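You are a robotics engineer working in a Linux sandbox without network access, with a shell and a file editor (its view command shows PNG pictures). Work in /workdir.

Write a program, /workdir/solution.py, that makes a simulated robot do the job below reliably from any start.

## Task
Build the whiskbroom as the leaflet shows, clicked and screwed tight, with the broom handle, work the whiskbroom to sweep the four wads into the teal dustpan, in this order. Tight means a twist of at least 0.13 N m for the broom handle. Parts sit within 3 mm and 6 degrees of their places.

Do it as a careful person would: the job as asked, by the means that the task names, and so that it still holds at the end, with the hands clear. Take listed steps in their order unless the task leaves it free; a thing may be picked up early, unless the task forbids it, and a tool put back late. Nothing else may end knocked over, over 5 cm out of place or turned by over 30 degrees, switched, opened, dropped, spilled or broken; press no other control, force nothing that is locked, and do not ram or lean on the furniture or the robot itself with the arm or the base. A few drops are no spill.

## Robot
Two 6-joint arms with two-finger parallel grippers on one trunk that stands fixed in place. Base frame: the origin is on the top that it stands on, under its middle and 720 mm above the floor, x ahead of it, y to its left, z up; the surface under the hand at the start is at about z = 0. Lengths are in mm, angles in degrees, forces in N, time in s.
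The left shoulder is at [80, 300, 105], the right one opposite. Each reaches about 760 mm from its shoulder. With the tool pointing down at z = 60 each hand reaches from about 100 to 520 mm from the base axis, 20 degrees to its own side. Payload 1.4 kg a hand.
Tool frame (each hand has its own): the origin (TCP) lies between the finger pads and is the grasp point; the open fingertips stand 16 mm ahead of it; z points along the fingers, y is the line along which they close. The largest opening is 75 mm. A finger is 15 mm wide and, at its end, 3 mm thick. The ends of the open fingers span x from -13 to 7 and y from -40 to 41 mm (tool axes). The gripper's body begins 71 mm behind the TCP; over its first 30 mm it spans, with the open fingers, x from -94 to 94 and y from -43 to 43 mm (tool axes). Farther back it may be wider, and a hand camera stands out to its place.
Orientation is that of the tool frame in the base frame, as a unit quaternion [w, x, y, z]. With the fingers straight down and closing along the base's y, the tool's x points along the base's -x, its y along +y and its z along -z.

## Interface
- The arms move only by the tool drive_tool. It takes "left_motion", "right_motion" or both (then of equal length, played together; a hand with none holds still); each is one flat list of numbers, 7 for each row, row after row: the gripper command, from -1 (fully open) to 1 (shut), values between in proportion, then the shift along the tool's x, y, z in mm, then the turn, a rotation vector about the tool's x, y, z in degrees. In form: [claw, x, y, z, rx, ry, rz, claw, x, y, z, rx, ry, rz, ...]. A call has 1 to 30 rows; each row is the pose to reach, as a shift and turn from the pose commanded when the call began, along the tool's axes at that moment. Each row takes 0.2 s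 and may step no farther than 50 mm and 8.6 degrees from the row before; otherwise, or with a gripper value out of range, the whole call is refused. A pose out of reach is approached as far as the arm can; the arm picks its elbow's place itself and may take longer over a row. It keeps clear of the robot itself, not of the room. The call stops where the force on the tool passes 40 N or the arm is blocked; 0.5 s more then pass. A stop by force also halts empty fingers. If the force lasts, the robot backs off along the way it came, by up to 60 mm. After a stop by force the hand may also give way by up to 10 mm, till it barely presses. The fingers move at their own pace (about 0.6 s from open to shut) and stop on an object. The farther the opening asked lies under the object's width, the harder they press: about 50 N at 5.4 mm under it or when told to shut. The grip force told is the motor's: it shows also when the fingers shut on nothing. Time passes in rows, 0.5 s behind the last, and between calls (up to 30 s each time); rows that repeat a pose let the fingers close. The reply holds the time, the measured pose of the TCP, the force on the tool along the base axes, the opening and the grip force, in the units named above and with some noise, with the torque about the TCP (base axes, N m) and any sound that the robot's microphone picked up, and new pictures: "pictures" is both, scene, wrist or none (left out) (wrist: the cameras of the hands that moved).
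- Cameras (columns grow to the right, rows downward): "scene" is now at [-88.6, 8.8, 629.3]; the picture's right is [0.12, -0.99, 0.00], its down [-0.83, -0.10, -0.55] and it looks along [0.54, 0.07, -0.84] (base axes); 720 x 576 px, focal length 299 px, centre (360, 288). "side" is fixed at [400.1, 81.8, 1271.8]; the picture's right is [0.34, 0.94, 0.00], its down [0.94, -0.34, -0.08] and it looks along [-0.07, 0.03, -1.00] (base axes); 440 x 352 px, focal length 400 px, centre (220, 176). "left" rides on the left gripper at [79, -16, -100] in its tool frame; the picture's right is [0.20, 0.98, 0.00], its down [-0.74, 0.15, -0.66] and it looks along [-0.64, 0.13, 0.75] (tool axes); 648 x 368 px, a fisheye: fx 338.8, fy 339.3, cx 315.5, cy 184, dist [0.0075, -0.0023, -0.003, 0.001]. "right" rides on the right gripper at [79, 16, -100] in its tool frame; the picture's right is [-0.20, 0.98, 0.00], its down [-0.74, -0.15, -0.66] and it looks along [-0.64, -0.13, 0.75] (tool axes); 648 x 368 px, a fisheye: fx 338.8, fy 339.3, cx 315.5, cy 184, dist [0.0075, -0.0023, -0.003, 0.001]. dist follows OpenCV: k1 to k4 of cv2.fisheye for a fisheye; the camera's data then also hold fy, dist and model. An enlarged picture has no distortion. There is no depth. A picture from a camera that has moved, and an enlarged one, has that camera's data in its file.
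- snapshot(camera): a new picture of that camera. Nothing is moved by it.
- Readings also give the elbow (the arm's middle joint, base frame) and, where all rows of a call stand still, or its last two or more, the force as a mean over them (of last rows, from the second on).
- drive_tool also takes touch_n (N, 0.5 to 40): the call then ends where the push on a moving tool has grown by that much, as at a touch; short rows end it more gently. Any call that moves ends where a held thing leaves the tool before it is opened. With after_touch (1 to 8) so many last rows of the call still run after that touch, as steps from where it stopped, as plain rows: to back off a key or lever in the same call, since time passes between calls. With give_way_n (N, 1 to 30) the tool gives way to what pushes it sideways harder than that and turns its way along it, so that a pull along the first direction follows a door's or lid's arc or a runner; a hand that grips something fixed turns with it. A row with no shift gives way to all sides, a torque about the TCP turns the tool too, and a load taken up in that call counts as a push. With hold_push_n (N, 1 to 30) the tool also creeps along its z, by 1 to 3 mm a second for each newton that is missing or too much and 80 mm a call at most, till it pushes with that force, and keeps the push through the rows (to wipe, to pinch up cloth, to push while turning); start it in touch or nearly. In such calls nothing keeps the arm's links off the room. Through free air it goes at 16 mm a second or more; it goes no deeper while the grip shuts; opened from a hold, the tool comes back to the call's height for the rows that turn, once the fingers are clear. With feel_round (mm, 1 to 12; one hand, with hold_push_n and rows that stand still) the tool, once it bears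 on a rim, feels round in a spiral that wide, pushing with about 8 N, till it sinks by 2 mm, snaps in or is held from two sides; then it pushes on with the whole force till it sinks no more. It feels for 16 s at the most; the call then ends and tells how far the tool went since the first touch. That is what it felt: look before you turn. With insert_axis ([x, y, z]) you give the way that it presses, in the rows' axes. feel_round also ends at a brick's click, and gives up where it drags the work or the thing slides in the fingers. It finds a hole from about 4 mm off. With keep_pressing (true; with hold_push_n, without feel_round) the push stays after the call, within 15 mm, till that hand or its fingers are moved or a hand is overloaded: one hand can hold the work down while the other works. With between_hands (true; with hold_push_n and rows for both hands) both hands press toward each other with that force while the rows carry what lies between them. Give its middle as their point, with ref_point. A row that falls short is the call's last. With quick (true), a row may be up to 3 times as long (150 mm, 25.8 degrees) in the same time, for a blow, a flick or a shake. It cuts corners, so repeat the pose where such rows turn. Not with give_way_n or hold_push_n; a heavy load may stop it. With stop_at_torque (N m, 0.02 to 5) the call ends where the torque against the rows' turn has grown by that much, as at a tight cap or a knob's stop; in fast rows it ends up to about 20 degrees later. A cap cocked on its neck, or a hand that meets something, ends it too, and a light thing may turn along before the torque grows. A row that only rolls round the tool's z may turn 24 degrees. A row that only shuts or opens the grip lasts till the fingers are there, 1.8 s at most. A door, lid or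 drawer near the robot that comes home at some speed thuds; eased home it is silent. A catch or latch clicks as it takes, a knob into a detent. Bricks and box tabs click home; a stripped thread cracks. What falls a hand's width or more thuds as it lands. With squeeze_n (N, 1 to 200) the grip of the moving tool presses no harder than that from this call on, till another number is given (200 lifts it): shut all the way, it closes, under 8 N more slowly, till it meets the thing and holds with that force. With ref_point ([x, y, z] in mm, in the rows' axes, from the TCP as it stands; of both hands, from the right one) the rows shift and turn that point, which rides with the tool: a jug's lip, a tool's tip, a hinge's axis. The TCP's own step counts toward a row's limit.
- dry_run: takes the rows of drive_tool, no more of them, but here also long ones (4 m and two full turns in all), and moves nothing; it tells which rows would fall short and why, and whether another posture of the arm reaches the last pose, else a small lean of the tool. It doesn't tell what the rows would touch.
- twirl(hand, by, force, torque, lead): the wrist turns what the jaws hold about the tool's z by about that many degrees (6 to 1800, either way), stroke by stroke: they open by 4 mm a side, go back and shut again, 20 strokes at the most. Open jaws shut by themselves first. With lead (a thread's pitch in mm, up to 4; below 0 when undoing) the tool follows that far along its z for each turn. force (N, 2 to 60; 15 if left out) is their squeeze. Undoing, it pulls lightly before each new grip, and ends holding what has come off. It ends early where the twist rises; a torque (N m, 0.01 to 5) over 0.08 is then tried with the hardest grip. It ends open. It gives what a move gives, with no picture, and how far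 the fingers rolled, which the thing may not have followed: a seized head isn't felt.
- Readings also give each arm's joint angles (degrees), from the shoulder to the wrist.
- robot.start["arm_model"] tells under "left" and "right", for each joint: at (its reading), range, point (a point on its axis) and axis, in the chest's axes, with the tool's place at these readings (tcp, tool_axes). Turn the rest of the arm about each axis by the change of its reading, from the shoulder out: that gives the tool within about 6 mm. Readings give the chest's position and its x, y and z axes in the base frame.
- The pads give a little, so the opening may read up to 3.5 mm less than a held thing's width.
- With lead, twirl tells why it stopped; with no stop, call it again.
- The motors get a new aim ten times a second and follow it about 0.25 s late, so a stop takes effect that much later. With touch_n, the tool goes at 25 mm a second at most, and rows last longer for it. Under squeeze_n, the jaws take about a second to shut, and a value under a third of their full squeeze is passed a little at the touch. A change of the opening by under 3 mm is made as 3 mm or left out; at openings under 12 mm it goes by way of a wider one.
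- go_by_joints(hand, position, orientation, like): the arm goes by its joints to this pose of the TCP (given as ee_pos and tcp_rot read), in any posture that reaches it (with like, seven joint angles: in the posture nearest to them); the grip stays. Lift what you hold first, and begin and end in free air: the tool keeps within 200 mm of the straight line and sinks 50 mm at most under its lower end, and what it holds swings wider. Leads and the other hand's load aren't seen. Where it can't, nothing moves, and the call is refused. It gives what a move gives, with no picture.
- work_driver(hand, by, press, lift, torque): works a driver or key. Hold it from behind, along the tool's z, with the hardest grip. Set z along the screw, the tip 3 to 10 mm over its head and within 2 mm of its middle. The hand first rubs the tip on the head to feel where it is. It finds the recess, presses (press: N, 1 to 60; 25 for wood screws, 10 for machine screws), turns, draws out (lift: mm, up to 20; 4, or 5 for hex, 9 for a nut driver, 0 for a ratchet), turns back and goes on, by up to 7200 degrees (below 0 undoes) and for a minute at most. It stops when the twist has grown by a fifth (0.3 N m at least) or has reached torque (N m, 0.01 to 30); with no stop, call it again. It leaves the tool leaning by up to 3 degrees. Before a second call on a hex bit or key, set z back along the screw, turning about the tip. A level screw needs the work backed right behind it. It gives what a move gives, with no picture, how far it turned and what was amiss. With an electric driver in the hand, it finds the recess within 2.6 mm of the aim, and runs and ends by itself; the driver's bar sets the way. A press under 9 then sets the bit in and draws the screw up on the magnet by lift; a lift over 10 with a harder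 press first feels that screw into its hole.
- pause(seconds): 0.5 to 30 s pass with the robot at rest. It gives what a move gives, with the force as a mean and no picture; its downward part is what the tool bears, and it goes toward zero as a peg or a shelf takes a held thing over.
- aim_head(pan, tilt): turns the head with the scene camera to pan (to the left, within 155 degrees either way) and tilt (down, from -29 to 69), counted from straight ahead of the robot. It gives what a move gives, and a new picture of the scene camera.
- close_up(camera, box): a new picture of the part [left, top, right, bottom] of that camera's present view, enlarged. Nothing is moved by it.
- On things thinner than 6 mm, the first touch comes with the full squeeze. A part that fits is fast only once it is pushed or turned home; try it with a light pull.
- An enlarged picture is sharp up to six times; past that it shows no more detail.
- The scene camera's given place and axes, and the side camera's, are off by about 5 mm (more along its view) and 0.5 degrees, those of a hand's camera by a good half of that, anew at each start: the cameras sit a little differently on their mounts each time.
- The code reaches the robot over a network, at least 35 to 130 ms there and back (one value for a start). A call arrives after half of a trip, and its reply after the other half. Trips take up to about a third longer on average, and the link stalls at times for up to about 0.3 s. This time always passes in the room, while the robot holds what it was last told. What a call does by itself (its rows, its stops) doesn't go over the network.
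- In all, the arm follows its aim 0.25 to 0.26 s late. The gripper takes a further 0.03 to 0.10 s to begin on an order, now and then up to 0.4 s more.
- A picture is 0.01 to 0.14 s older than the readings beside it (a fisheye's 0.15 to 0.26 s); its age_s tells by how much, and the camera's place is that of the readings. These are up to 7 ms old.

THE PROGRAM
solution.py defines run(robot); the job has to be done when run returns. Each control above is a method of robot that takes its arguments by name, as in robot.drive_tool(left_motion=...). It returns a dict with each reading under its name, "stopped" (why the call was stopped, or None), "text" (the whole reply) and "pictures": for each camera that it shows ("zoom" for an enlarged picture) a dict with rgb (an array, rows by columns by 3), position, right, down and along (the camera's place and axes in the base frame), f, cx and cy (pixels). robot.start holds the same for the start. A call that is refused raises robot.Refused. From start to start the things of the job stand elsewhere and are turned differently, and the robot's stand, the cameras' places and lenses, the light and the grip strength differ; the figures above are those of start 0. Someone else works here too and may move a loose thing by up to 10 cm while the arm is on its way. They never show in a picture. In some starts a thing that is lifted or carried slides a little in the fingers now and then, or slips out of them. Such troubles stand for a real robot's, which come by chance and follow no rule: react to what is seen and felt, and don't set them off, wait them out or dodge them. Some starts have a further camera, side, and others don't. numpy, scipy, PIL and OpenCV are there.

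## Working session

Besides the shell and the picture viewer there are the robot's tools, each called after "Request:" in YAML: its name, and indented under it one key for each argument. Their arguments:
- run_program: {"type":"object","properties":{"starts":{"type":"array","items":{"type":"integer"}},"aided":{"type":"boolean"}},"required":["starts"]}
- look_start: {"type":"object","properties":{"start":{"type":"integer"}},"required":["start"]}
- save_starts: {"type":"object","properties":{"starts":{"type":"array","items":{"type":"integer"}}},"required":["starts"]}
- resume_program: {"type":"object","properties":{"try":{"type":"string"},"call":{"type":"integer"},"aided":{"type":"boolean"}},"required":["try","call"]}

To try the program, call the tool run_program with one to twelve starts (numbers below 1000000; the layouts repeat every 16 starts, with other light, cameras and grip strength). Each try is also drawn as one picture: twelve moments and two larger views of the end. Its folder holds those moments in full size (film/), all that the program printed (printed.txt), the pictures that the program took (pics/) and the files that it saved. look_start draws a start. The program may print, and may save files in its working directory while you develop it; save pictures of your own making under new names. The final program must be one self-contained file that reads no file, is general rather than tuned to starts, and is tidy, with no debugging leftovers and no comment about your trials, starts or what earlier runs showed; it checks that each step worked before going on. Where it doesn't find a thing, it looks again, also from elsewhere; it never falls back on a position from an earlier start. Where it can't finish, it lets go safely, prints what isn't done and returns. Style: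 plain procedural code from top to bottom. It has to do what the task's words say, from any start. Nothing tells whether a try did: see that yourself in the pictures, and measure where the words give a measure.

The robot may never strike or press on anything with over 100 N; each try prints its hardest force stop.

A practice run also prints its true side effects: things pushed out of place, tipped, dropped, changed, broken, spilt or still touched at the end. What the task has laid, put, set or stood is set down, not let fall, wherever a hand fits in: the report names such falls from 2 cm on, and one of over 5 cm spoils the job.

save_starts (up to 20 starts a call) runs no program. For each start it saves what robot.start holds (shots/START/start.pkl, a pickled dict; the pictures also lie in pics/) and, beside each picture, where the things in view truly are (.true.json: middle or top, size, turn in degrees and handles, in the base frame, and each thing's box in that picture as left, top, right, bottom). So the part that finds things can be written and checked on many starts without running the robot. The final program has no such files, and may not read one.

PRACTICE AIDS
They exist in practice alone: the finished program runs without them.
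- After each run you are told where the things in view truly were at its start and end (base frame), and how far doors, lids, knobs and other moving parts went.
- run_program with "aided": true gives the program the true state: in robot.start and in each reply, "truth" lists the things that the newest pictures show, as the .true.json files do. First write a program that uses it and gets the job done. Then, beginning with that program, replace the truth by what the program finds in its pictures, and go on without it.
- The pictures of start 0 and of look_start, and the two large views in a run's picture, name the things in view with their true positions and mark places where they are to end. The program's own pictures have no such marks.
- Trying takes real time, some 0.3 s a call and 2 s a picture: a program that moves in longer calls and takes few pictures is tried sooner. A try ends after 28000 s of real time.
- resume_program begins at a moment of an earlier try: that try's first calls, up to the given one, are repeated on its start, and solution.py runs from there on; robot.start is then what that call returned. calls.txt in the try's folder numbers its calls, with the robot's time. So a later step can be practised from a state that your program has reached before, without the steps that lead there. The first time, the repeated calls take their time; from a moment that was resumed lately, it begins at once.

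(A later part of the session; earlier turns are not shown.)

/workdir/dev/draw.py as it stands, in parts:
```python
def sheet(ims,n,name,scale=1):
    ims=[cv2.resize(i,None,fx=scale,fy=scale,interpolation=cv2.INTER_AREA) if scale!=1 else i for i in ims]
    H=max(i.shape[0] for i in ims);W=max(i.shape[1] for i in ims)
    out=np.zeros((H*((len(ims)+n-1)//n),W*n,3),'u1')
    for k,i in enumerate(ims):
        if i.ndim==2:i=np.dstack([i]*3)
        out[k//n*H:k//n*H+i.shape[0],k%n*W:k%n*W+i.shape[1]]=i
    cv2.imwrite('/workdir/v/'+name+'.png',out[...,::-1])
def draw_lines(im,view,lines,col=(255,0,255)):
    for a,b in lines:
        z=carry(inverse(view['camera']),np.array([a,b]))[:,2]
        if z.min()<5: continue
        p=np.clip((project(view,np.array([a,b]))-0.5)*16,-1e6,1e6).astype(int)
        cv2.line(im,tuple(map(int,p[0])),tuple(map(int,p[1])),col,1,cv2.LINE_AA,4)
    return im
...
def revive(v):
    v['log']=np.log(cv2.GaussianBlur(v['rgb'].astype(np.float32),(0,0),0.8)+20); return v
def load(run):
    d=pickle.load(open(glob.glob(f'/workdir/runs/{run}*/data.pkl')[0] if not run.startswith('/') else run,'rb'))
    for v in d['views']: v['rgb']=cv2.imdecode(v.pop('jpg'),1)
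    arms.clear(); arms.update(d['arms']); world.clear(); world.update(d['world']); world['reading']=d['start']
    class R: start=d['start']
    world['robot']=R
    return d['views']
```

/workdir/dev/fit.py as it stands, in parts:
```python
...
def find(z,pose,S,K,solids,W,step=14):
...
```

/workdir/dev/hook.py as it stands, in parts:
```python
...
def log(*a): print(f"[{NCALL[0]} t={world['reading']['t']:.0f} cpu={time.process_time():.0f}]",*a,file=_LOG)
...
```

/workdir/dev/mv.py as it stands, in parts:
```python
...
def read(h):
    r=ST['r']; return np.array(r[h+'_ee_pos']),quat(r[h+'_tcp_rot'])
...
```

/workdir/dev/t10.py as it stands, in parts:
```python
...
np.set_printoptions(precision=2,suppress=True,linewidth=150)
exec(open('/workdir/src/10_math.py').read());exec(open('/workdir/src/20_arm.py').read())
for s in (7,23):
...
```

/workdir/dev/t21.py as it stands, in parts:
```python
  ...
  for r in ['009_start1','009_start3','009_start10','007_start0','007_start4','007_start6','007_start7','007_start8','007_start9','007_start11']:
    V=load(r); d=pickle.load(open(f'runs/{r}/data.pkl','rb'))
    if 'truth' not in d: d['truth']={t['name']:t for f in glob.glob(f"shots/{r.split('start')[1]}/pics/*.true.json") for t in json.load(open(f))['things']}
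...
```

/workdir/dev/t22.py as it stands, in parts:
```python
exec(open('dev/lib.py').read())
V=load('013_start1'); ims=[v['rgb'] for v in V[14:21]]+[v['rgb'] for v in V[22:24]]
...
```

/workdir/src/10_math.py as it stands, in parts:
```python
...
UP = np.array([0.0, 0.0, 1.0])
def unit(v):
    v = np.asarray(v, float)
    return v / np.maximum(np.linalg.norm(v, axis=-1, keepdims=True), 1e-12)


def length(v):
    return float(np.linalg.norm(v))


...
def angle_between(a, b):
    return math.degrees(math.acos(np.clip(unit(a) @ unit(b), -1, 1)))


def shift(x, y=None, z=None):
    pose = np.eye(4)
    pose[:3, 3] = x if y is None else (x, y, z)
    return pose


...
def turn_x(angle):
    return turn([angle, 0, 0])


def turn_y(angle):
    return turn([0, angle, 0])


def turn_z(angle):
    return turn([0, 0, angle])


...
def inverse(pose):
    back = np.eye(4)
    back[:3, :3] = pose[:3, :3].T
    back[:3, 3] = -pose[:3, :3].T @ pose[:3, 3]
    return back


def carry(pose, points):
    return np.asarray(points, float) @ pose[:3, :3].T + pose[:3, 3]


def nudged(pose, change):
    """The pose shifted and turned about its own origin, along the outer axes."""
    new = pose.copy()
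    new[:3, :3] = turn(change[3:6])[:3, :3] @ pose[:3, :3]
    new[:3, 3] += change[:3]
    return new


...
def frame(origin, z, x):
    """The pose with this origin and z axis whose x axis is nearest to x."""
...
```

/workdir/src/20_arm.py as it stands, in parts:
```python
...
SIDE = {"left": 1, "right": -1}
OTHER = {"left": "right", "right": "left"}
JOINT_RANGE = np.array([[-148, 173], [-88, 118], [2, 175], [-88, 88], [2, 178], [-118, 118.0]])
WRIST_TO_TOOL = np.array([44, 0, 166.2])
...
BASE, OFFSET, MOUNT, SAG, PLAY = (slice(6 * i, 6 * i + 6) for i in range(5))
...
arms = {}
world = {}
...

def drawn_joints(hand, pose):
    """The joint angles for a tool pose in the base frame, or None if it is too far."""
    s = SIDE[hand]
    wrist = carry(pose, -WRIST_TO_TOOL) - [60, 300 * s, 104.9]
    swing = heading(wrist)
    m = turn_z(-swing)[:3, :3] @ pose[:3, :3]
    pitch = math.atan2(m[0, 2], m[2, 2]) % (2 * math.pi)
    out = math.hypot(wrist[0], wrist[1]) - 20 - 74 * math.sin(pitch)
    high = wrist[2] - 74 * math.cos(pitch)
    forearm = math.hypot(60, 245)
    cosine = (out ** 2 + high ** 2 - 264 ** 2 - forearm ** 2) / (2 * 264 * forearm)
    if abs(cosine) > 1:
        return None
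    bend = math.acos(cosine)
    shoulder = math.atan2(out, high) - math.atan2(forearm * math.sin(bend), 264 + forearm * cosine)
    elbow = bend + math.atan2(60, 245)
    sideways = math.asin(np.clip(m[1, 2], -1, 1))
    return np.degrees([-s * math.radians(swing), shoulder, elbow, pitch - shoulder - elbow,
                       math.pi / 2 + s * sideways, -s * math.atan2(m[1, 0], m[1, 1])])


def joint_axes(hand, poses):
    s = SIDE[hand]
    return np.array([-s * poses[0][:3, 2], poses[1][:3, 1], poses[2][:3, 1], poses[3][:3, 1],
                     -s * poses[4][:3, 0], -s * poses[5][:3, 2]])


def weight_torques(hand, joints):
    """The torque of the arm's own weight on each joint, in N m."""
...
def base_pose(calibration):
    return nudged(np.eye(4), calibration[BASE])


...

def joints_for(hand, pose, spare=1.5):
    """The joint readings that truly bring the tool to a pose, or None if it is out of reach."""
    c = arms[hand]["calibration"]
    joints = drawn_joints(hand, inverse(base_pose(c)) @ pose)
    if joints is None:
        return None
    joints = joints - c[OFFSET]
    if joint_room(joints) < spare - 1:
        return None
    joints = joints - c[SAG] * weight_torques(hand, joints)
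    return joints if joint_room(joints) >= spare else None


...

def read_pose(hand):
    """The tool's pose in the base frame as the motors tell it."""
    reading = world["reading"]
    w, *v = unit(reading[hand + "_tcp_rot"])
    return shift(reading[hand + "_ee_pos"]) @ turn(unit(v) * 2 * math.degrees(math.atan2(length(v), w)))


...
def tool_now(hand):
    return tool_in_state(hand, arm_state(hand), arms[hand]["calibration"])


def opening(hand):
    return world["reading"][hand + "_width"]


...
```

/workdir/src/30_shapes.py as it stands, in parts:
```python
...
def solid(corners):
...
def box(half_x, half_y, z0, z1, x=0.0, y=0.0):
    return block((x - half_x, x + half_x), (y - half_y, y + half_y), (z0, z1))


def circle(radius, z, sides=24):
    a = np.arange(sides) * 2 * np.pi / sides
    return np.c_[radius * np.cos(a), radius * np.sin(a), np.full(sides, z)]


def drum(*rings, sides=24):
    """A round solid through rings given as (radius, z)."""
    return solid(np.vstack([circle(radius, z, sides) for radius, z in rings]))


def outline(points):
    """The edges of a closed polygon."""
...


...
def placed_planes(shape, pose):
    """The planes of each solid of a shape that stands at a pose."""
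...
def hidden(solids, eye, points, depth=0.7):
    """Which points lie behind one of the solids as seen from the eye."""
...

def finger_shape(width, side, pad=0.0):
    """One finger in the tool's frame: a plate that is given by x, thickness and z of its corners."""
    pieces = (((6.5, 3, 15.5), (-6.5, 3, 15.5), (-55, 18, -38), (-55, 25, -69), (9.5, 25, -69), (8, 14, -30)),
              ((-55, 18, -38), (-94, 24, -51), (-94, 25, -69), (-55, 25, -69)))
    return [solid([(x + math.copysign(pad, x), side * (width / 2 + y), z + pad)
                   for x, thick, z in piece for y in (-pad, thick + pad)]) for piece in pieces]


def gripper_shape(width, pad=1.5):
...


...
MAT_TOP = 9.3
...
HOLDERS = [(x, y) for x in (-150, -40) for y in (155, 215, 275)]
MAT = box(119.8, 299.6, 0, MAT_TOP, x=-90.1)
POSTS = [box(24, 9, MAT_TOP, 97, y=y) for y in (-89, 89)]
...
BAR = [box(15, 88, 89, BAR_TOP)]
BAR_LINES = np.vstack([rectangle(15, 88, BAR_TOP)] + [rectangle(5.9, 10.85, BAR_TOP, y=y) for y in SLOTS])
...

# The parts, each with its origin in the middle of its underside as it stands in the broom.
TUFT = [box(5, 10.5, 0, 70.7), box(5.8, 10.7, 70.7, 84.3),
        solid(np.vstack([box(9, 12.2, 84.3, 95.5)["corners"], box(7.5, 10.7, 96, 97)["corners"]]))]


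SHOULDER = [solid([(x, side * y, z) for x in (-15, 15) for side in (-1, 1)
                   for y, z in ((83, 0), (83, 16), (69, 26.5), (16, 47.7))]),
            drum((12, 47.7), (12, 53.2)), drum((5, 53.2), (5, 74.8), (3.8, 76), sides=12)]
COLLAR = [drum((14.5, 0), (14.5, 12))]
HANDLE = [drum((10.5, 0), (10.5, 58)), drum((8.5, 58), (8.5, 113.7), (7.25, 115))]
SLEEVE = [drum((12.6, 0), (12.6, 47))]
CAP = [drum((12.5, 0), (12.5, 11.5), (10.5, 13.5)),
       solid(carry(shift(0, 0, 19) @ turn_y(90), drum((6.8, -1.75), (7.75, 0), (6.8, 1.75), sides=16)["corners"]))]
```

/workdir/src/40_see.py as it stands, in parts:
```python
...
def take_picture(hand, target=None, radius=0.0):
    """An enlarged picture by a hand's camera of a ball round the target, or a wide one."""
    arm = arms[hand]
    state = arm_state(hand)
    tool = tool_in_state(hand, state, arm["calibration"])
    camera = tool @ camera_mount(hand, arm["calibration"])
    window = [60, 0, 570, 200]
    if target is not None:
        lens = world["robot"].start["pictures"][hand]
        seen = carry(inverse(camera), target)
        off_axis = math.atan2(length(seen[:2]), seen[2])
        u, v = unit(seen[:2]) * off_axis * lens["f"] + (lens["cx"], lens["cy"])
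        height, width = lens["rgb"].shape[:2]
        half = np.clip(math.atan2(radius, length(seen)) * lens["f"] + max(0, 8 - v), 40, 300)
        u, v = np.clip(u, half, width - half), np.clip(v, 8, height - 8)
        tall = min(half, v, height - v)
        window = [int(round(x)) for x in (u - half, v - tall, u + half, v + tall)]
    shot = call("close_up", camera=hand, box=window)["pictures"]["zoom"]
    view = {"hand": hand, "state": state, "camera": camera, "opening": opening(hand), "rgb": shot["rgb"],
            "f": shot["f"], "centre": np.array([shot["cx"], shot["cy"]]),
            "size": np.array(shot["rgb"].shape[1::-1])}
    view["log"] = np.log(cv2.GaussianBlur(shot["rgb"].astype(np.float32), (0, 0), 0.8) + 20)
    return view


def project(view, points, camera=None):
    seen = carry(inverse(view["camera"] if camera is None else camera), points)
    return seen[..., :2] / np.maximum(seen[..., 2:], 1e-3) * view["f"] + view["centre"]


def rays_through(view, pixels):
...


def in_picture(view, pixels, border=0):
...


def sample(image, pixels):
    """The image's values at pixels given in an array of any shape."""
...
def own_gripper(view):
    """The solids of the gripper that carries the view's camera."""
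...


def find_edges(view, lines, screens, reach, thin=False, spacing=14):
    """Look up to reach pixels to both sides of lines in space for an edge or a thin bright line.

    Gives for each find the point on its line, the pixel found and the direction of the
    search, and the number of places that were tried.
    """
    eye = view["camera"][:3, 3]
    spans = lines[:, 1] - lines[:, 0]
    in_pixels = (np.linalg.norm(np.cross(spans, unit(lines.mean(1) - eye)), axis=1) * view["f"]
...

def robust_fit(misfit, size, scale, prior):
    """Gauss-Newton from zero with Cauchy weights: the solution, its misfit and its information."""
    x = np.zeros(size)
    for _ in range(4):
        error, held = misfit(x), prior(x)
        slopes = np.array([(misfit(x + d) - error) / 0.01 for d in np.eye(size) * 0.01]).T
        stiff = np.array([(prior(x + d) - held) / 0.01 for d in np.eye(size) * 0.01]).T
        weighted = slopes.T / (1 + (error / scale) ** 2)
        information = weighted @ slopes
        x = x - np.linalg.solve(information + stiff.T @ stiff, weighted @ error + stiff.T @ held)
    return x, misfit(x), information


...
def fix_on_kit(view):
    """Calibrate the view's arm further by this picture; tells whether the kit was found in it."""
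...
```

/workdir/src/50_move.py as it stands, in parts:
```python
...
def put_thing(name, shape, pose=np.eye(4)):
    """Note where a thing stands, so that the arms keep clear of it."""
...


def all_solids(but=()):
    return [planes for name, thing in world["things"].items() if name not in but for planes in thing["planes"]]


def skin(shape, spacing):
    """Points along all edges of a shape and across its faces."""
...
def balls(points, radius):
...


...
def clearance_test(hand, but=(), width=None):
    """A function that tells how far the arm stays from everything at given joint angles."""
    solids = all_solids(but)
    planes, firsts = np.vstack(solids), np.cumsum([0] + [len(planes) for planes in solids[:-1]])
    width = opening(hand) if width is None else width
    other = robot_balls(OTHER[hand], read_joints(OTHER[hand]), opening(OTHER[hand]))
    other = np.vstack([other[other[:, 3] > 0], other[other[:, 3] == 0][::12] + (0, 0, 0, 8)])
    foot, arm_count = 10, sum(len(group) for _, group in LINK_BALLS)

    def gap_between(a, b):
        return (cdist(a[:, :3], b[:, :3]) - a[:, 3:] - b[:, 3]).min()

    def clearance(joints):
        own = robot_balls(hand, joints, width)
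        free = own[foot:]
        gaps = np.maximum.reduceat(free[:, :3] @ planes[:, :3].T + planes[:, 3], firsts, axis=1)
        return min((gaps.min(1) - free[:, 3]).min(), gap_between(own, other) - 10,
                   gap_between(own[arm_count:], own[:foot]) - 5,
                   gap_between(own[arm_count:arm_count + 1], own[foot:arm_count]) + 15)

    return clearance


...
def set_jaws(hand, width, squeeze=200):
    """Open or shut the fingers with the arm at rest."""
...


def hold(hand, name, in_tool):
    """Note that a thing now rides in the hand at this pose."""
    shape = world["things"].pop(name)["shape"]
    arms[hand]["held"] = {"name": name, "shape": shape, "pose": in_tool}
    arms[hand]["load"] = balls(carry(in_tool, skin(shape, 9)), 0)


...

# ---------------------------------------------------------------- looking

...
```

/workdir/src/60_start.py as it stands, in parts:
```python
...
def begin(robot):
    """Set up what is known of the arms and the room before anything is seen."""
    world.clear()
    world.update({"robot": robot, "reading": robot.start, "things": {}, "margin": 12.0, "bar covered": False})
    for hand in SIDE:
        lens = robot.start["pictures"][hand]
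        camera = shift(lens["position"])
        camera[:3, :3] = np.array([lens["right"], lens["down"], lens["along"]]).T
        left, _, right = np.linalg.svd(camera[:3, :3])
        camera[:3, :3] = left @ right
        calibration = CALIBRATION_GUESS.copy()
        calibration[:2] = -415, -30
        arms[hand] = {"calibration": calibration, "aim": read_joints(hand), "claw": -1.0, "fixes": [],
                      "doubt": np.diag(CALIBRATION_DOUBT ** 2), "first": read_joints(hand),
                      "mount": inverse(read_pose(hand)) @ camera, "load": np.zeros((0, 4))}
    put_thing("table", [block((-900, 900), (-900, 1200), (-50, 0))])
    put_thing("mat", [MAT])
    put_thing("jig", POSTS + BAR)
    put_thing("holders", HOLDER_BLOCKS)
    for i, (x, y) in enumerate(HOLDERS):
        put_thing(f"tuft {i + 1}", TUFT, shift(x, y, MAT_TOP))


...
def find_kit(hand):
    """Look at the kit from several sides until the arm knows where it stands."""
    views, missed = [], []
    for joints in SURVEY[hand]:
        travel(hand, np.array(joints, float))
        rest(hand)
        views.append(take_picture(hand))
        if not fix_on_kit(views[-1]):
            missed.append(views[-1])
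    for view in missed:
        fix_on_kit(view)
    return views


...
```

View /workdir/v/a.png

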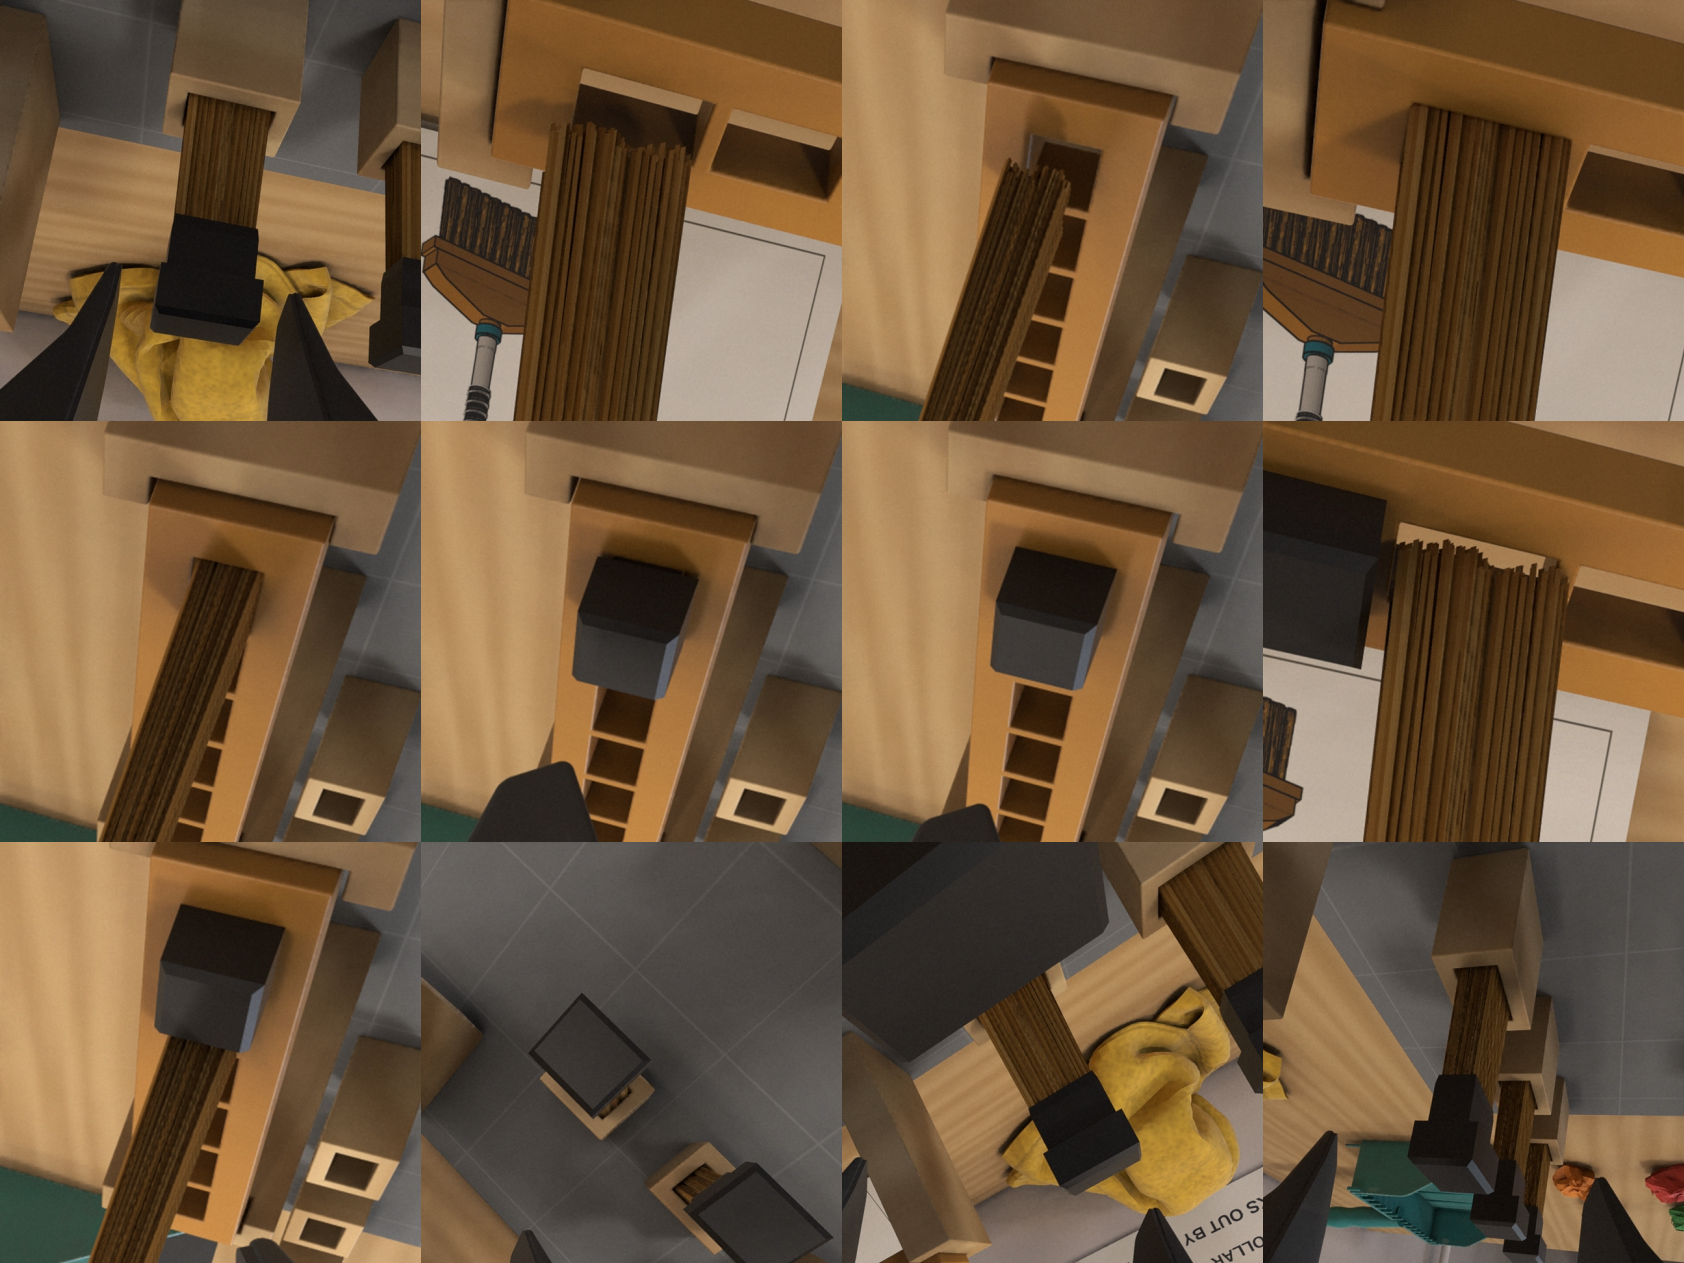

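```bash
cd /workdir && python3 - <<'EOF'
import re
p='src/20_arm.py'; s=open(p).read()
a=s.index('def drawn_joints'); b=s.index('def joint_axes')
s=s[:a]+'''def drawn_joints(hand, pose):
    """The joint angles for a tool pose, or an array of poses, in the base frame."""
    s = SIDE[hand]
    r = pose[..., :3, :3]
    x, y, z = np.moveaxis(pose[..., :3, 3] - r @ WRIST_TO_TOOL - (60, 300 * s, 104.9), -1, 0)
    swing = np.arctan2(y, x)
    aside = [np.cos(swing) * r[..., 1, i] - np.sin(swing) * r[..., 0, i] for i in range(3)]
    pitch = np.arctan2(np.cos(swing) * r[..., 0, 2] + np.sin(swing) * r[..., 1, 2], r[..., 2, 2]) % (2 * np.pi)
    out, high = np.hypot(x, y) - 20 - 74 * np.sin(pitch), z - 74 * np.cos(pitch)
    forearm = math.hypot(60, 245)
    bend = np.arccos(np.clip((out ** 2 + high ** 2 - 264 ** 2 - forearm ** 2) / (2 * 264 * forearm), -1, 1))
    shoulder = np.arctan2(out, high) - np.arctan2(forearm * np.sin(bend), 264 + forearm * np.cos(bend))
    elbow = bend + math.atan2(60, 245)
    return np.degrees(np.stack([-s * swing, shoulder, elbow, pitch - shoulder - elbow,
                                np.pi / 2 + s * np.arcsin(np.clip(aside[2], -1, 1)),
                                -s * np.arctan2(aside[0], aside[1])], -1))


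'''+s[b:]
a=s.index('def joints_for'); b=s.index('def read_pose')
s=s[:a]+'''def rough_joints(hand, poses):
    """The joint readings for tool poses if the arm did not sag."""
    c = arms[hand]["calibration"]
    return drawn_joints(hand, inverse(base_pose(c)) @ poses) - c[OFFSET]


def joints_for(hand, pose, spare=1.5):
    """The joint readings that truly bring the tool to a pose, or None if it is out of reach."""
    joints = rough_joints(hand, pose)
    if joint_room(joints) < spare - 1:
        return None
    joints = joints - arms[hand]["calibration"][SAG] * weight_torques(hand, joints)
    return joints if joint_room(joints) >= spare else None


def joint_room(joints):
    """How far the nearest joint is from its end stop; a nearly stretched elbow counts as one."""
    return np.minimum(joints - JOINT_RANGE[:, 0], JOINT_RANGE[:, 1] - joints).min(-1)


'''+s[b:]
s=s.replace("[-88, 118], [2, 175], [-88, 88]","[-88, 118], [24, 175], [-88, 88]")
open(p,'w').write(s)

p='src/40_see.py'; s=open(p).read()
a=s.index('def find_edges'); b=s.index('def robust_fit')
s=s[:a]+'''def edge_profiles(view, lines, screens, reach, thin):
    """How strong an edge, or a thin bright line, is up to reach pixels to both sides of lines in space.

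    Gives the points on the lines that can be seen, their pixels, the directions across the
    lines, the steps along these directions and the strength at each step.
    """
    eye = view["camera"][:3, 3]
    spans = lines[:, 1] - lines[:, 0]
    in_pixels = (np.linalg.norm(np.cross(spans, unit(lines.mean(1) - eye)), axis=1) * view["f"]
                 / np.linalg.norm(lines.mean(1) - eye, axis=1))
    counts = np.clip(in_pixels / 14, 1, 80).astype(int)
    which = np.repeat(np.arange(len(lines)), counts)
    part = np.concatenate([(np.arange(n) + 0.5) / n for n in counts])
    points = lines[which, 0] + spans[which] * part[:, None]
    pixels = project(view, points)
    keep = in_picture(view, pixels, 8) & (in_pixels[which] > 1.5)
    keep[keep] = ~hidden(screens, eye, points[keep])
    which, points, pixels = which[keep], points[keep], pixels[keep]
    along = unit(project(view, points + 0.5 * unit(spans[which])) - pixels)
    across = along[:, ::-1] * (1, -1)
    wide = 1 + int(thin and view["f"] > 600) + int(thin and view["f"] > 1200)
    steps = np.arange(-reach - 3 * wide, reach + 3.01 * wide, 0.5)
    strip = along * np.minimum(7, 0.35 * in_pixels[which])[:, None]
    profile = sample(view["log"], pixels[:, None, None] + across[:, None, None] * steps[:, None, None]
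                     + strip[:, None, None] * np.linspace(-1, 1, 9)[:, None]).mean(2)
    middle = np.arange(6 * wide, len(steps) - 6 * wide)
    if thin:
        grey = profile.mean(2)
        strength = grey[:, middle] - np.maximum(grey[:, middle - 5 * wide], grey[:, middle + 5 * wide])
    else:
        strength = np.linalg.norm(profile[:, middle + 2] - profile[:, middle - 2], axis=2)
    return points, pixels, across, steps[middle], strength


def find_edges(view, lines, screens, reach, thin=False, together=False):
    """Find the edges that belong to lines in space; together, they must agree on one shift in the picture.

    Gives for each find the point on its line, the pixel found and the direction of the
    search, and the number of places that were tried.
    """
    points, pixels, across, steps, strength = edge_profiles(view, lines, screens, reach, thin)
    rows = np.arange(len(points))
    favour = 1 - 0.4 * (steps / reach) ** 2
    if together and len(points):
        blur = max(1.0, reach / 12)
        votes = cv2.GaussianBlur(cv2.dilate(np.minimum(strength, 0.2), np.ones((1, int(2 * blur) | 1))), (0, 1), 2 * blur)
        shifts = np.mgrid[-1:1:41j, -1:1:41j].reshape(2, -1).T * reach
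        shifts = shifts[np.linalg.norm(shifts, axis=1) < reach - 0.5]
        totals = votes[rows, ((shifts @ across.T + reach) * 2).astype(int)].sum(1)
        moved = across @ shifts[(totals * (1 - 0.15 * (shifts ** 2).sum(1) / reach ** 2)).argmax()]
        favour = 1 - 0.6 * ((steps - moved[:, None]) / (3 * blur)) ** 2
    best = np.clip((strength * favour).argmax(1), 1, len(steps) - 2)
    before, peak, after = (strength[rows, best + i] for i in (-1, 0, 1))
    found = steps[best] + 0.5 * np.clip(0.5 * (before - after) / np.minimum(before - 2 * peak + after, -1e-9), -1, 1)
    good = (peak >= before) & (peak >= after) & ((0.012 < peak) & (peak < 0.15) if thin else peak > 0.06)
    return points[good], (pixels + across * found[:, None])[good], across[good], len(points)


'''+s[b:]
s=s.replace('''    view["log"] = np.log(cv2.GaussianBlur(shot["rgb"].astype(np.float32), (0, 0), 0.8) + 20)
    return view
''','''    view["log"] = np.log(cv2.GaussianBlur(shot["rgb"].astype(np.float32), (0, 0), 0.8) + 20)
    view["hands"] = {}
    for side in SIDE:
        view["hands"][side] = placed_planes(gripper_shape(opening(side)), tool_now(side))
        if "held" in arms[side]:
            name, in_tool = arms[side]["held"]
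            view["hands"][name] = placed_planes(PARTS[name]["shape"], tool_now(side) @ in_tool)
    return view
''')
open(p,'w').write(s)

p='src/30_shapes.py'; s=open(p).read()
a=s.index('# The parts, each')
s=s[:a]+'''# The parts, each with its origin in the middle of its underside as it stands in the broom.
TUFT = [solid(np.vstack([box(6, 12, 1, 2)["corners"], box(5.3, 10.3, 70, 70.7)["corners"]])), box(5.8, 10.7, 70.7, 84.3),
        solid(np.vstack([box(9, 12.2, 84.3, 95.5)["corners"], box(7.5, 10.7, 96, 97)["corners"]]))]
SHOULDER = [solid([(x, side * y, z) for x in (-15, 15) for side in (-1, 1)
                   for y, z in ((83, 0), (83, 16), (69, 26.5), (16, 47.7))]),
            drum((12, 47.7), (12, 53.2)), drum((5, 53.2), (5, 74.8), (3.8, 76), sides=12)]
COLLAR = [drum((14.5, 0), (14.5, 12))]
HANDLE = [drum((10.5, 0), (10.5, 58)), drum((8.5, 58), (8.5, 113.7), (7.25, 115))]
SLEEVE = [drum((12.6, 0), (12.6, 47))]
RING = shift(0, 0, 19) @ turn_y(90)
CAP = [drum((12.5, 0), (12.5, 11.5), (10.5, 13.5)),
       solid(carry(RING, drum((6.8, -1.75), (7.75, 0), (6.8, 1.75), sides=16)["corners"]))]


def holes(radius, *heights):
    return np.vstack([outline(circle(radius, z, 16)) for z in heights])


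def part(shape, colours, lines=np.zeros((0, 2, 3)), lying=()):
    """What a thing looks like: its solids with their colours, further lines on it, and how it may rest."""
    corners = np.vstack([body["corners"] for body in shape])
    centre = (corners.min(0) + corners.max(0)) / 2
    rests = [tip @ shift(-centre) for tip in [np.eye(4), *lying]]
    return {"shape": shape, "colours": colours, "lines": lines, "centre": centre,
            "radius": np.linalg.norm(corners - centre, axis=1).max(),
            "rests": [shift(0, 0, -carry(rest, corners)[:, 2].min()) @ rest for rest in rests]}


TUFTS = [f"tuft {i + 1}" for i in range(6)]
PARTS = {"bar": part(BAR, ["orange"], BAR_LINES[4:]),
         "shoulder": part(SHOULDER, ["orange"] * 3, lying=[turn_y(90)]),
         "collar": part(COLLAR, ["teal"], holes(5.8, 0, 12), [turn_y(90)]),
         "handle": part(HANDLE, ["white"] * 2, lying=[turn_y(91)]),
         "sleeve": part(SLEEVE, ["black"], holes(9.1, 0, 47), [turn_y(90)]),
         "cap": part(CAP, ["teal"] * 2, holes(9.1, 0),
                     [turn_y(tip) @ turn_z(spin) for tip in (90, 124) for spin in (0, 45, 90, 135)]),
         **{name: part(TUFT, ["brown", "black", "black"], lying=[turn_y(88), turn_x(90)]) for name in TUFTS}}


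'''
open(p,'w').write(s)

p='src/60_start.py'; s=open(p).read()
s=s.replace('''    put_thing("jig", POSTS + BAR)
''','''    put_thing("posts", POSTS)
    put_part("bar", np.eye(4))
''').replace('''    for i, (x, y) in enumerate(HOLDERS):
        put_thing(f"tuft {i + 1}", TUFT, shift(x, y, MAT_TOP))''','''    for name, (x, y) in zip(TUFTS, HOLDERS):
        put_part(name, shift(x, y, MAT_TOP))''').replace('''        fix_on_kit(view)
    return views''','''        fix_on_kit(view)
    learn_grey(hand, [view for view in views if view["share"] > 0.5])
    return views''')
open(p,'w').write(s)

p='src/50_move.py'; s=open(p).read()
s=s.replace('''def all_solids(''','''def put_part(name, pose):
    put_thing(name, PARTS[name]["shape"], pose)


def pose_of(name):
    return world["things"][name]["pose"]


def all_solids(''')
a=s.index('def hold('); b=s.index('# ---------------------------------------------------------------- looking')
s=s[:a]+'''def hold(hand, name, pose):
    """Note that a part, which is now at this pose, rides in the hand."""
    world["things"].pop(name, None)
    in_tool = inverse(tool_now(hand)) @ pose
    arms[hand]["held"] = name, in_tool
    arms[hand]["load"] = balls(carry(in_tool, skin(PARTS[name]["shape"], 9)), 0)


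def held_pose(hand):
    return tool_now(hand) @ arms[hand]["held"][1]


def let_go(hand, width):
    """Open the fingers and note where the held part was left."""
    put_part(arms[hand]["held"][0], held_pose(hand))
    del arms[hand]["held"]
    arms[hand]["load"] = np.zeros((0, 4))
    set_jaws(hand, width)


'''+s[b:]
open(p,'w').write(s)
EOF
cat > src/45_parts.py <<'EOF'
# ---------------------------------------------------------------- finding parts

# Bounds on the logarithms of red over green, green over blue and brightness, all against the grey mat.
COLOURS = {"teal": ((-3, -0.35, -2.5), (-0.28, 0.12, 1)),
           "orange": ((0.25, 0.49, -1.3), (0.52, 1.0, 0.8)),
           "brown": ((0.22, 0.42, -1.8), (0.6, 1.1, -0.15)),
           "black": ((-0.25, -0.25, -4), (0.3, 0.32, -0.72)),
           "white": ((-0.08, -0.09, 0.12), (0.15, 0.16, 2))}
GROUND = ("table", "mat", "room", "leaflet")


def tones(view):
    if "tones" not in view:
        smooth = np.log(cv2.GaussianBlur(view["rgb"].astype(np.float32), (0, 0), 1.0) + 4) - arms[view["hand"]]["grey"]
        view["tones"] = (smooth @ np.array([[1, 0, 1 / 3], [-1, 1, 1 / 3], [0, -1, 1 / 3]])).astype(np.float32)
    return view["tones"]


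def learn_grey(hand, views):
    """Note how the mat looks to the hand's camera."""
    points = np.mgrid[-200:20:10, -120:120:10, MAT_TOP:MAT_TOP + 1].reshape(3, -1).T
    samples = [np.zeros((0, 3))]
    for view in views:
        pixels = project(view, points)
        seen = in_picture(view, pixels) & ~hidden(all_solids() + own_gripper(view), view["camera"][:3, 3], points)
        samples.append(sample(view["rgb"], pixels[seen]))
    arms[hand]["grey"] = np.log(np.median(np.vstack(samples), 0) + 4)


def likeness(view, colour, points):
    """From -1 to 1, how much the picture has this colour where it shows the points; 0 outside it."""
    pixels = project(view, points)
    low, high = COLOURS[colour]
    seen = sample(tones(view), pixels)
    return np.clip((np.minimum(seen - low, high - seen) / (0.05, 0.07, 0.2)).min(-1), -1, 1) * in_picture(view, pixels)


def screens_in(view, but):
    """The solids of all things and of both hands, by name."""
    solids = {name: thing["planes"] for name, thing in world["things"].items()}
    return {name: planes for name, planes in {**solids, **view["hands"]}.items() if name not in but}


def evidence(view, name, colour, points):
    """How much the picture speaks for a part at the points, given that known things may be in the way."""
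    values = likeness(view, colour, points)
    eye = view["camera"][:3, 3]
    beyond = eye + unit(points - eye) * (np.linalg.norm(points - eye, axis=1)[:, None] + 400)
    for other, planes in screens_in(view, GROUND + (name,)).items():
        alike = {colour, colour.replace("brown", "orange"), colour.replace("orange", "brown")} & set(
            PARTS[other]["colours"] if other in PARTS else ["black"] * (other in SIDE))
        doubtful = np.flatnonzero(values != 0 if alike else values < 0)
        values[doubtful[hidden(planes, eye, beyond[doubtful])]] = 0
    return values


def ground_level(points):
    """The height of the mat or the table under points."""
    return MAT_TOP * (np.asarray(points)[..., :2] @ MAT["planes"][:, :2].T + MAT["planes"][:, 3] <= 0).all(-1)


def likely_places(name, views):
    """A few places on the table or the mat where two or more pictures show the part's colour."""
    part = PARTS[name]
    grid = np.moveaxis(np.mgrid[-400:300:6, -520:760:6], 0, -1).astype(float)
    flat = grid.reshape(-1, 2)
    votes = np.zeros(len(flat))
    for height in {round(carry(rest, part["centre"])[2] / 8) * 8 for rest in part["rests"]}:
        points = np.c_[flat, ground_level(flat) + height]
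        some = np.flatnonzero(sum(likeness(view, part["colours"][0], points) > 0 for view in views) >= min(2, len(views)))
        some = some[gaps(all_solids(but=(name, "table", "mat")), points[some]) > 0]
        votes[some] = np.maximum(votes[some], sum(evidence(view, name, part["colours"][0], points[some]) for view in views))
    votes = cv2.GaussianBlur(votes.reshape(grid.shape[:2]), (0, 0), part["radius"] / 20).ravel()
    places = []
    least = max(0.2, votes.max() / 4)
    while len(places) < 4 and votes.max() > least:
        places.append(flat[votes.argmax()])
        votes[np.linalg.norm(flat - places[-1], axis=1) < max(20, part["radius"] / 2)] = 0
    return places


def patches(name, views, centre):
    """Small pictures of the evidence for a part round a place, all to the same scale."""
    part = PARTS[name]
    out = []
    for view in views:
        eye = view["camera"][:3, 3]
        far = length(centre - eye)
        patch = {"camera": frame(eye, centre - eye, view["camera"][:3, 0]), "centre": np.array([40.0, 40.0]),
                 "f": 40 * far / (1.3 * part["radius"] + 10)}
        points = eye + far * rays_through(patch, np.mgrid[0:80, 0:80].T.reshape(-1, 2))
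        maps = {colour: evidence(view, name, colour, points).reshape(80, 80) for colour in set(part["colours"])}
        patch["maps"] = np.array([np.zeros((80, 80))] + [maps[colour] for colour in part["colours"]])
        if max(values.max() for values in maps.values()) > 0:
            out.append(patch)
    return out


def silhouette(name, patch, pose):
    """Which of the part's solids, counted from 1, each pixel of a patch shows."""
    labels = np.zeros((80, 80), np.uint8)
    for i, body in enumerate(PARTS[name]["shape"]):
        corners = np.clip(project(patch, carry(pose, body["corners"])), -999, 999) * 16
        cv2.fillConvexPoly(labels, cv2.convexHull(corners.astype(np.int32)), i + 1, shift=4)
    return labels


def colour_score(name, small, pose):
    return sum(np.take_along_axis(patch["maps"], silhouette(name, patch, pose)[None], 0).sum() for patch in small)


def colour_match(name, views, pose):
    """From 0 to 1, how well the part's outline at a pose matches the blots of its colour."""
    match, either = 0.0, 30.0
    for patch in patches(name, views, carry(pose, PARTS[name]["centre"])):
        labels = silhouette(name, patch, pose)
        inside = np.take_along_axis(patch["maps"], labels[None], 0)
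        around = patch["maps"].max(0)[(cv2.dilate(labels, np.ones((9, 9))) > 0) & (labels == 0)]
        match, either = match + inside.clip(0).sum(), either + np.abs(inside).sum() + around.sum()
    return match / either


def climb(name, small, pose, axes):
    """Shift and turn a pose along some of the six axes for as long as the colours fit better."""
    part = PARTS[name]
    best = colour_score(name, small, pose)
    for step in (0.24, 0.12, 0.06, 0.03, 0.015):
        better = True
        while better:
            better = False
            for change in np.vstack([np.eye(6)[axes], -np.eye(6)[axes]]) * np.repeat([part["radius"], 80], 3) * step:
                trial = nudged(pose @ shift(part["centre"]), change) @ shift(-part["centre"])
                score = colour_score(name, small, trial)
                if score > best + 0.5:
                    pose, best, better = trial, score, True
    return best, pose


def visible_lines(name, pose, eye):
    """The outline and the sharp edges that a part at a pose turns toward the eye."""
    eye = carry(inverse(pose), eye)
    lines = [PARTS[name]["lines"]]
    for body in PARTS[name]["shape"]:
        facing = ((eye - body["edges"][:, :1]) * body["faces"]).sum(2) > 0
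        sharp = (body["faces"][:, 0] * body["faces"][:, 1]).sum(1) < 0.65
        lines.append(body["edges"][(facing[:, 0] != facing[:, 1]) | (facing[:, 0] & sharp)])
    return carry(pose, np.vstack(lines))


def fit_edges(views, poses, about, doubt, reach):
    """Move parts, given as poses by name, together until their edges lie on those in the pictures.

    doubt is how far they may be off along and round the axes of the pose about, and reach
    how far to search. Gives the motion and the share of the expected edges that were found.
    """
    def motion(change):
        return about @ nudged(np.eye(4), change) @ inverse(about)

    change = np.zeros(6)
    scales = [view["f"] / length(about[:3, 3] - view["camera"][:3, 3]) for view in views]
    for span in (reach, reach / 2, 1.2, 0.7):
        moved = {name: motion(change) @ pose for name, pose in poses.items()}
        own = [planes for name, pose in moved.items() for planes in placed_planes(PARTS[name]["shape"], pose)]
        finds = []
        for view, scale in zip(views, scales):
            lines = np.vstack([visible_lines(name, pose, view["camera"][:3, 3]) for name, pose in moved.items()])
            screens = own + sum(screens_in(view, poses).values(), [])
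            finds.append(find_edges(view, lines, screens, max(2.0, span * scale), together=span > 1.2))
        count = sum(len(find[0]) for find in finds)
        if count < 8:
            return np.eye(4), 0.0
        back, noise = inverse(motion(change)), 0.3 * math.sqrt(1 + count / 20)

        def misfit(x):
            return np.concatenate([((project(view, carry(motion(change + x) @ back, points)) - pixels) * across).sum(1)
                                   / scale / noise for view, scale, (points, pixels, across, _) in zip(views, scales, finds)])

        step, error, _ = robust_fit(misfit, 6, span / 2.5 / noise, lambda x: (change + x) / doubt)
        change = change + step
    return motion(change), (np.abs(error) * noise < 0.5).sum() / sum(find[3] for find in finds)


def refit(name, views, pose, reach=3.0):
    """Fit a resting part to its edges; one that stands nearly upright is taken to stand straight."""
    centre = PARTS[name]["centre"]
    motion, share = fit_edges(views, {name: pose}, shift(carry(pose, centre)), np.array([9, 9, 4, 6, 6, 12.0]), reach)
    pose = motion @ pose
    if angle_between(pose[:3, 2], UP) < 80 / PARTS[name]["radius"]:
        pose = frame(carry(pose, centre), UP, pose[:3, 0]) @ shift(-centre)
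        motion, share = fit_edges(views, {name: pose}, shift(carry(pose, centre)), np.array([3, 3, 2, 0.1, 0.1, 8]), 1.2)
        pose = motion @ pose
    return pose, share


def best_pose(name, views, place, level=None):
    """The pose of a part that rests near a place, however it is turned, and how well that fits from 0 to 1."""
    part = PARTS[name]
    foot = np.r_[place[:2], ground_level(place) if level is None else level]
    small = patches(name, views, carry(shift(foot) @ part["rests"][-1], part["centre"]))
    trials = []
    for rest in part["rests"]:
        seeds = [shift(foot) @ turn_z(yaw) @ rest for yaw in range(0, 360, 20)]
        seeds.sort(key=lambda seed: -colour_score(name, small, seed))
        trials += [climb(name, small, seed, [0, 1, 5]) for seed in seeds[:max(2, 8 // len(part["rests"]))]]
    results = []
    for _, pose in sorted(trials, key=lambda trial: -trial[0])[:5]:
        for start in (pose, climb(name, small, pose, list(range(6)))[1]):
            fitted, share = refit(name, views, start)
            results.append((share + colour_score(name, small, fitted) / max(max(trial[0] for trial in trials), 1), share, fitted))
    _, share, pose = max(results, key=lambda result: result[0])
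    return pose, (share + colour_match(name, views, pose)) / 2


def find_in(name, views):
    """The best pose for a part anywhere in the pictures, and how well it fits."""
    return max([best_pose(name, views, place) for place in likely_places(name, views)] + [(None, 0.0)],
               key=lambda result: result[1])


EOF
python3 - <<'EOF'
p='/workdir/src/30_shapes.py'; s=open(p).read()
s=s.replace('''def finger_shape(''','''def gaps(solids, points):
    """About how far each point is from the nearest of the solids; below zero inside one."""
    firsts = np.cumsum([0] + [len(planes) for planes in solids[:-1]])
    planes = np.vstack(solids)
    return np.maximum.reduceat(points @ planes[:, :3].T + planes[:, 3], firsts, axis=1).min(1)


def finger_shape(''')
open(p,'w').write(s)
p='/workdir/src/50_move.py'; s=open(p).read()
s=s.replace('''    planes, firsts = np.vstack(solids), np.cumsum([0] + [len(planes) for planes in solids[:-1]])
''','').replace('''        gaps = np.maximum.reduceat(free[:, :3] @ planes[:, :3].T + planes[:, 3], firsts, axis=1)
        return min((gaps.min(1) - free[:, 3]).min(),''','''        return min((gaps(solids, free[:, :3]) - free[:, 3]).min(),''')
open(p,'w').write(s)
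EOF
cat >> dev/draw.py <<'EOF'
def draw_part(im,view,name,pose,col=(255,0,255)):
    L=visible_lines(name,pose,view['camera'][:3,3]); own=placed_planes(PARTS[name]['shape'],pose)
    return draw_lines(im,view,L[~hidden(own,view['camera'][:3,3],L.mean(1))],col)
def around(view,im,p,r,size=216):
    c=project(view,np.asarray(p,float)); h=r*view['f']/length(p-view['camera'][:3,3])
    s=size/2/h; return cv2.warpAffine(im,np.array([[s,0,size/2-s*c[0]],[0,s,size/2-s*c[1]]]),(size,size),flags=cv2.INTER_AREA)
EOF
cat > dev/t23.py <<'EOF'
exec(open('dev/lib.py').read())
ims=[]
for r in sys.argv[1:]:
    V=load(r); d=pickle.load(open(f'runs/{r}/data.pkl','rb'))
    for k in list(world['things']):
        if k not in ('table','mat','room','holders') and 'tuft' not in k: del world['things'][k]
    put_thing('posts',POSTS); put_part('bar',np.eye(4))
    V=[revive(v) for v in V if v['hand']=='right']
    for v in V: v['hands']={'right':own_gripper(v)}
    learn_grey('right',V[:6])
    W=[v for v in V if v.get('tag') in (None,'wide')]
    W=[W[i] for i in (0,2,4)] if len(W)<8 else [v for v in W if v['camera'][2,3]>170][:7]
    put_part('handle',shift(-95,-190,MAT_TOP))
    for name in ('shoulder','sleeve','collar','cap'):
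        t=time.time(); pl=likely_places(name,W); res=[best_pose(name,W,p) for p in pl]
        print(r,name,len(W),[(p.tolist(),round(float(q[1]),2)) for p,q in zip(pl,res)],round(time.time()-t,1))
        if not res: continue
        pose,q=max(res,key=lambda x:x[1]); put_part(name,pose); c=carry(pose,PARTS[name]['centre']); print('    ',c,round(angle_between(pose[:3,2],UP)))
    for v in W[-3:]:
        im=v['rgb'].copy()
        for n in PARTS:
            if n in world['things']: draw_part(im,v,n,pose_of(n))
        ims.append(around(v,im,np.array([-60,-250,10.]),190,520))
sheet(ims,3,'a')
EOF
python3 dev/t23.py 007_start3 007_start6 009_start10
```

```text
007_start3 shoulder 3 [([-10.0, -274.0], 0.41), ([-16.0, -226.0], 0.57), ([128.0, -196.0], 0.35), ([-4.0, -322.0], 0.54)] 3.9
     [  11.03 -243.97   23.56] 85
007_start3 sleeve 3 [([-58.0, -280.0], 0.76), ([-40.0, -292.0], 0.7), ([-76.0, -268.0], 0.71), ([-40.0, -268.0], 0.7)] 4.7
     [ -60.82 -279.94   33.  ] 179
007_start3 collar 3 [([-142.0, -214.0], 0.78), ([170.0, 566.0], 0.36), ([188.0, 596.0], 0.36), ([200.0, 614.0], 0.36)] 2.0
     [-141.03 -213.01   15.02] 0
007_start3 cap 3 [([176.0, 578.0], 0.31), ([188.0, 596.0], 0.31), ([200.0, 614.0], 0.32), ([164.0, 560.0], 0.31)] 2.1
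     [177.48 571.16  12.97] 145
007_start6 shoulder 3 [] 0.1
007_start6 sleeve 3 [([-70.0, -262.0], 0.76), ([-52.0, -274.0], 0.77), ([-88.0, -250.0], 0.77)] 3.5
     [ -68.03 -260.9    32.52] 0
007_start6 collar 3 [([-172.0, -190.0], 0.87), ([-4.0, -178.0], 0.5), ([92.0, 542.0], 0.43), ([98.0, 566.0], 0.33)] 2.5
     [-170.06 -189.96   14.86] 0
007_start6 cap 3 [([-4.0, -178.0], 0.6), ([104.0, 530.0], 0.3), ([104.0, 554.0], 0.29), ([104.0, 578.0], 0.31)] 3.0
     [   0.13 -176.07   23.4 ] 0
009_start10 shoulder 7 [([-148.0, -196.0], 0.61), ([116.0, -214.0], 0.33), ([-142.0, -148.0], 0.6), ([-148.0, -244.0], 0.61)] 8.8
     [-159.97 -187.23   22.97] 93
009_start10 sleeve 7 [([38.0, -268.0], 0.56), ([62.0, -268.0], 0.58), ([-316.0, -328.0], 0.45), ([50.0, -250.0], 0.56)] 6.2
     [  53.56 -263.01   11.67] 92
009_start10 collar 7 [([-28.0, -376.0], 0.6), ([92.0, 536.0], 0.41), ([92.0, 560.0], 0.35), ([116.0, 506.0], 0.44)] 5.4
     [ -22.12 -380.27    5.74] 0
009_start10 cap 7 [([92.0, 542.0], 0.31), ([116.0, 506.0], 0.3), ([92.0, 566.0], 0.31), ([110.0, 530.0], 0.3)] 4.7
     [ 78.82 527.17  23.48] 93
```

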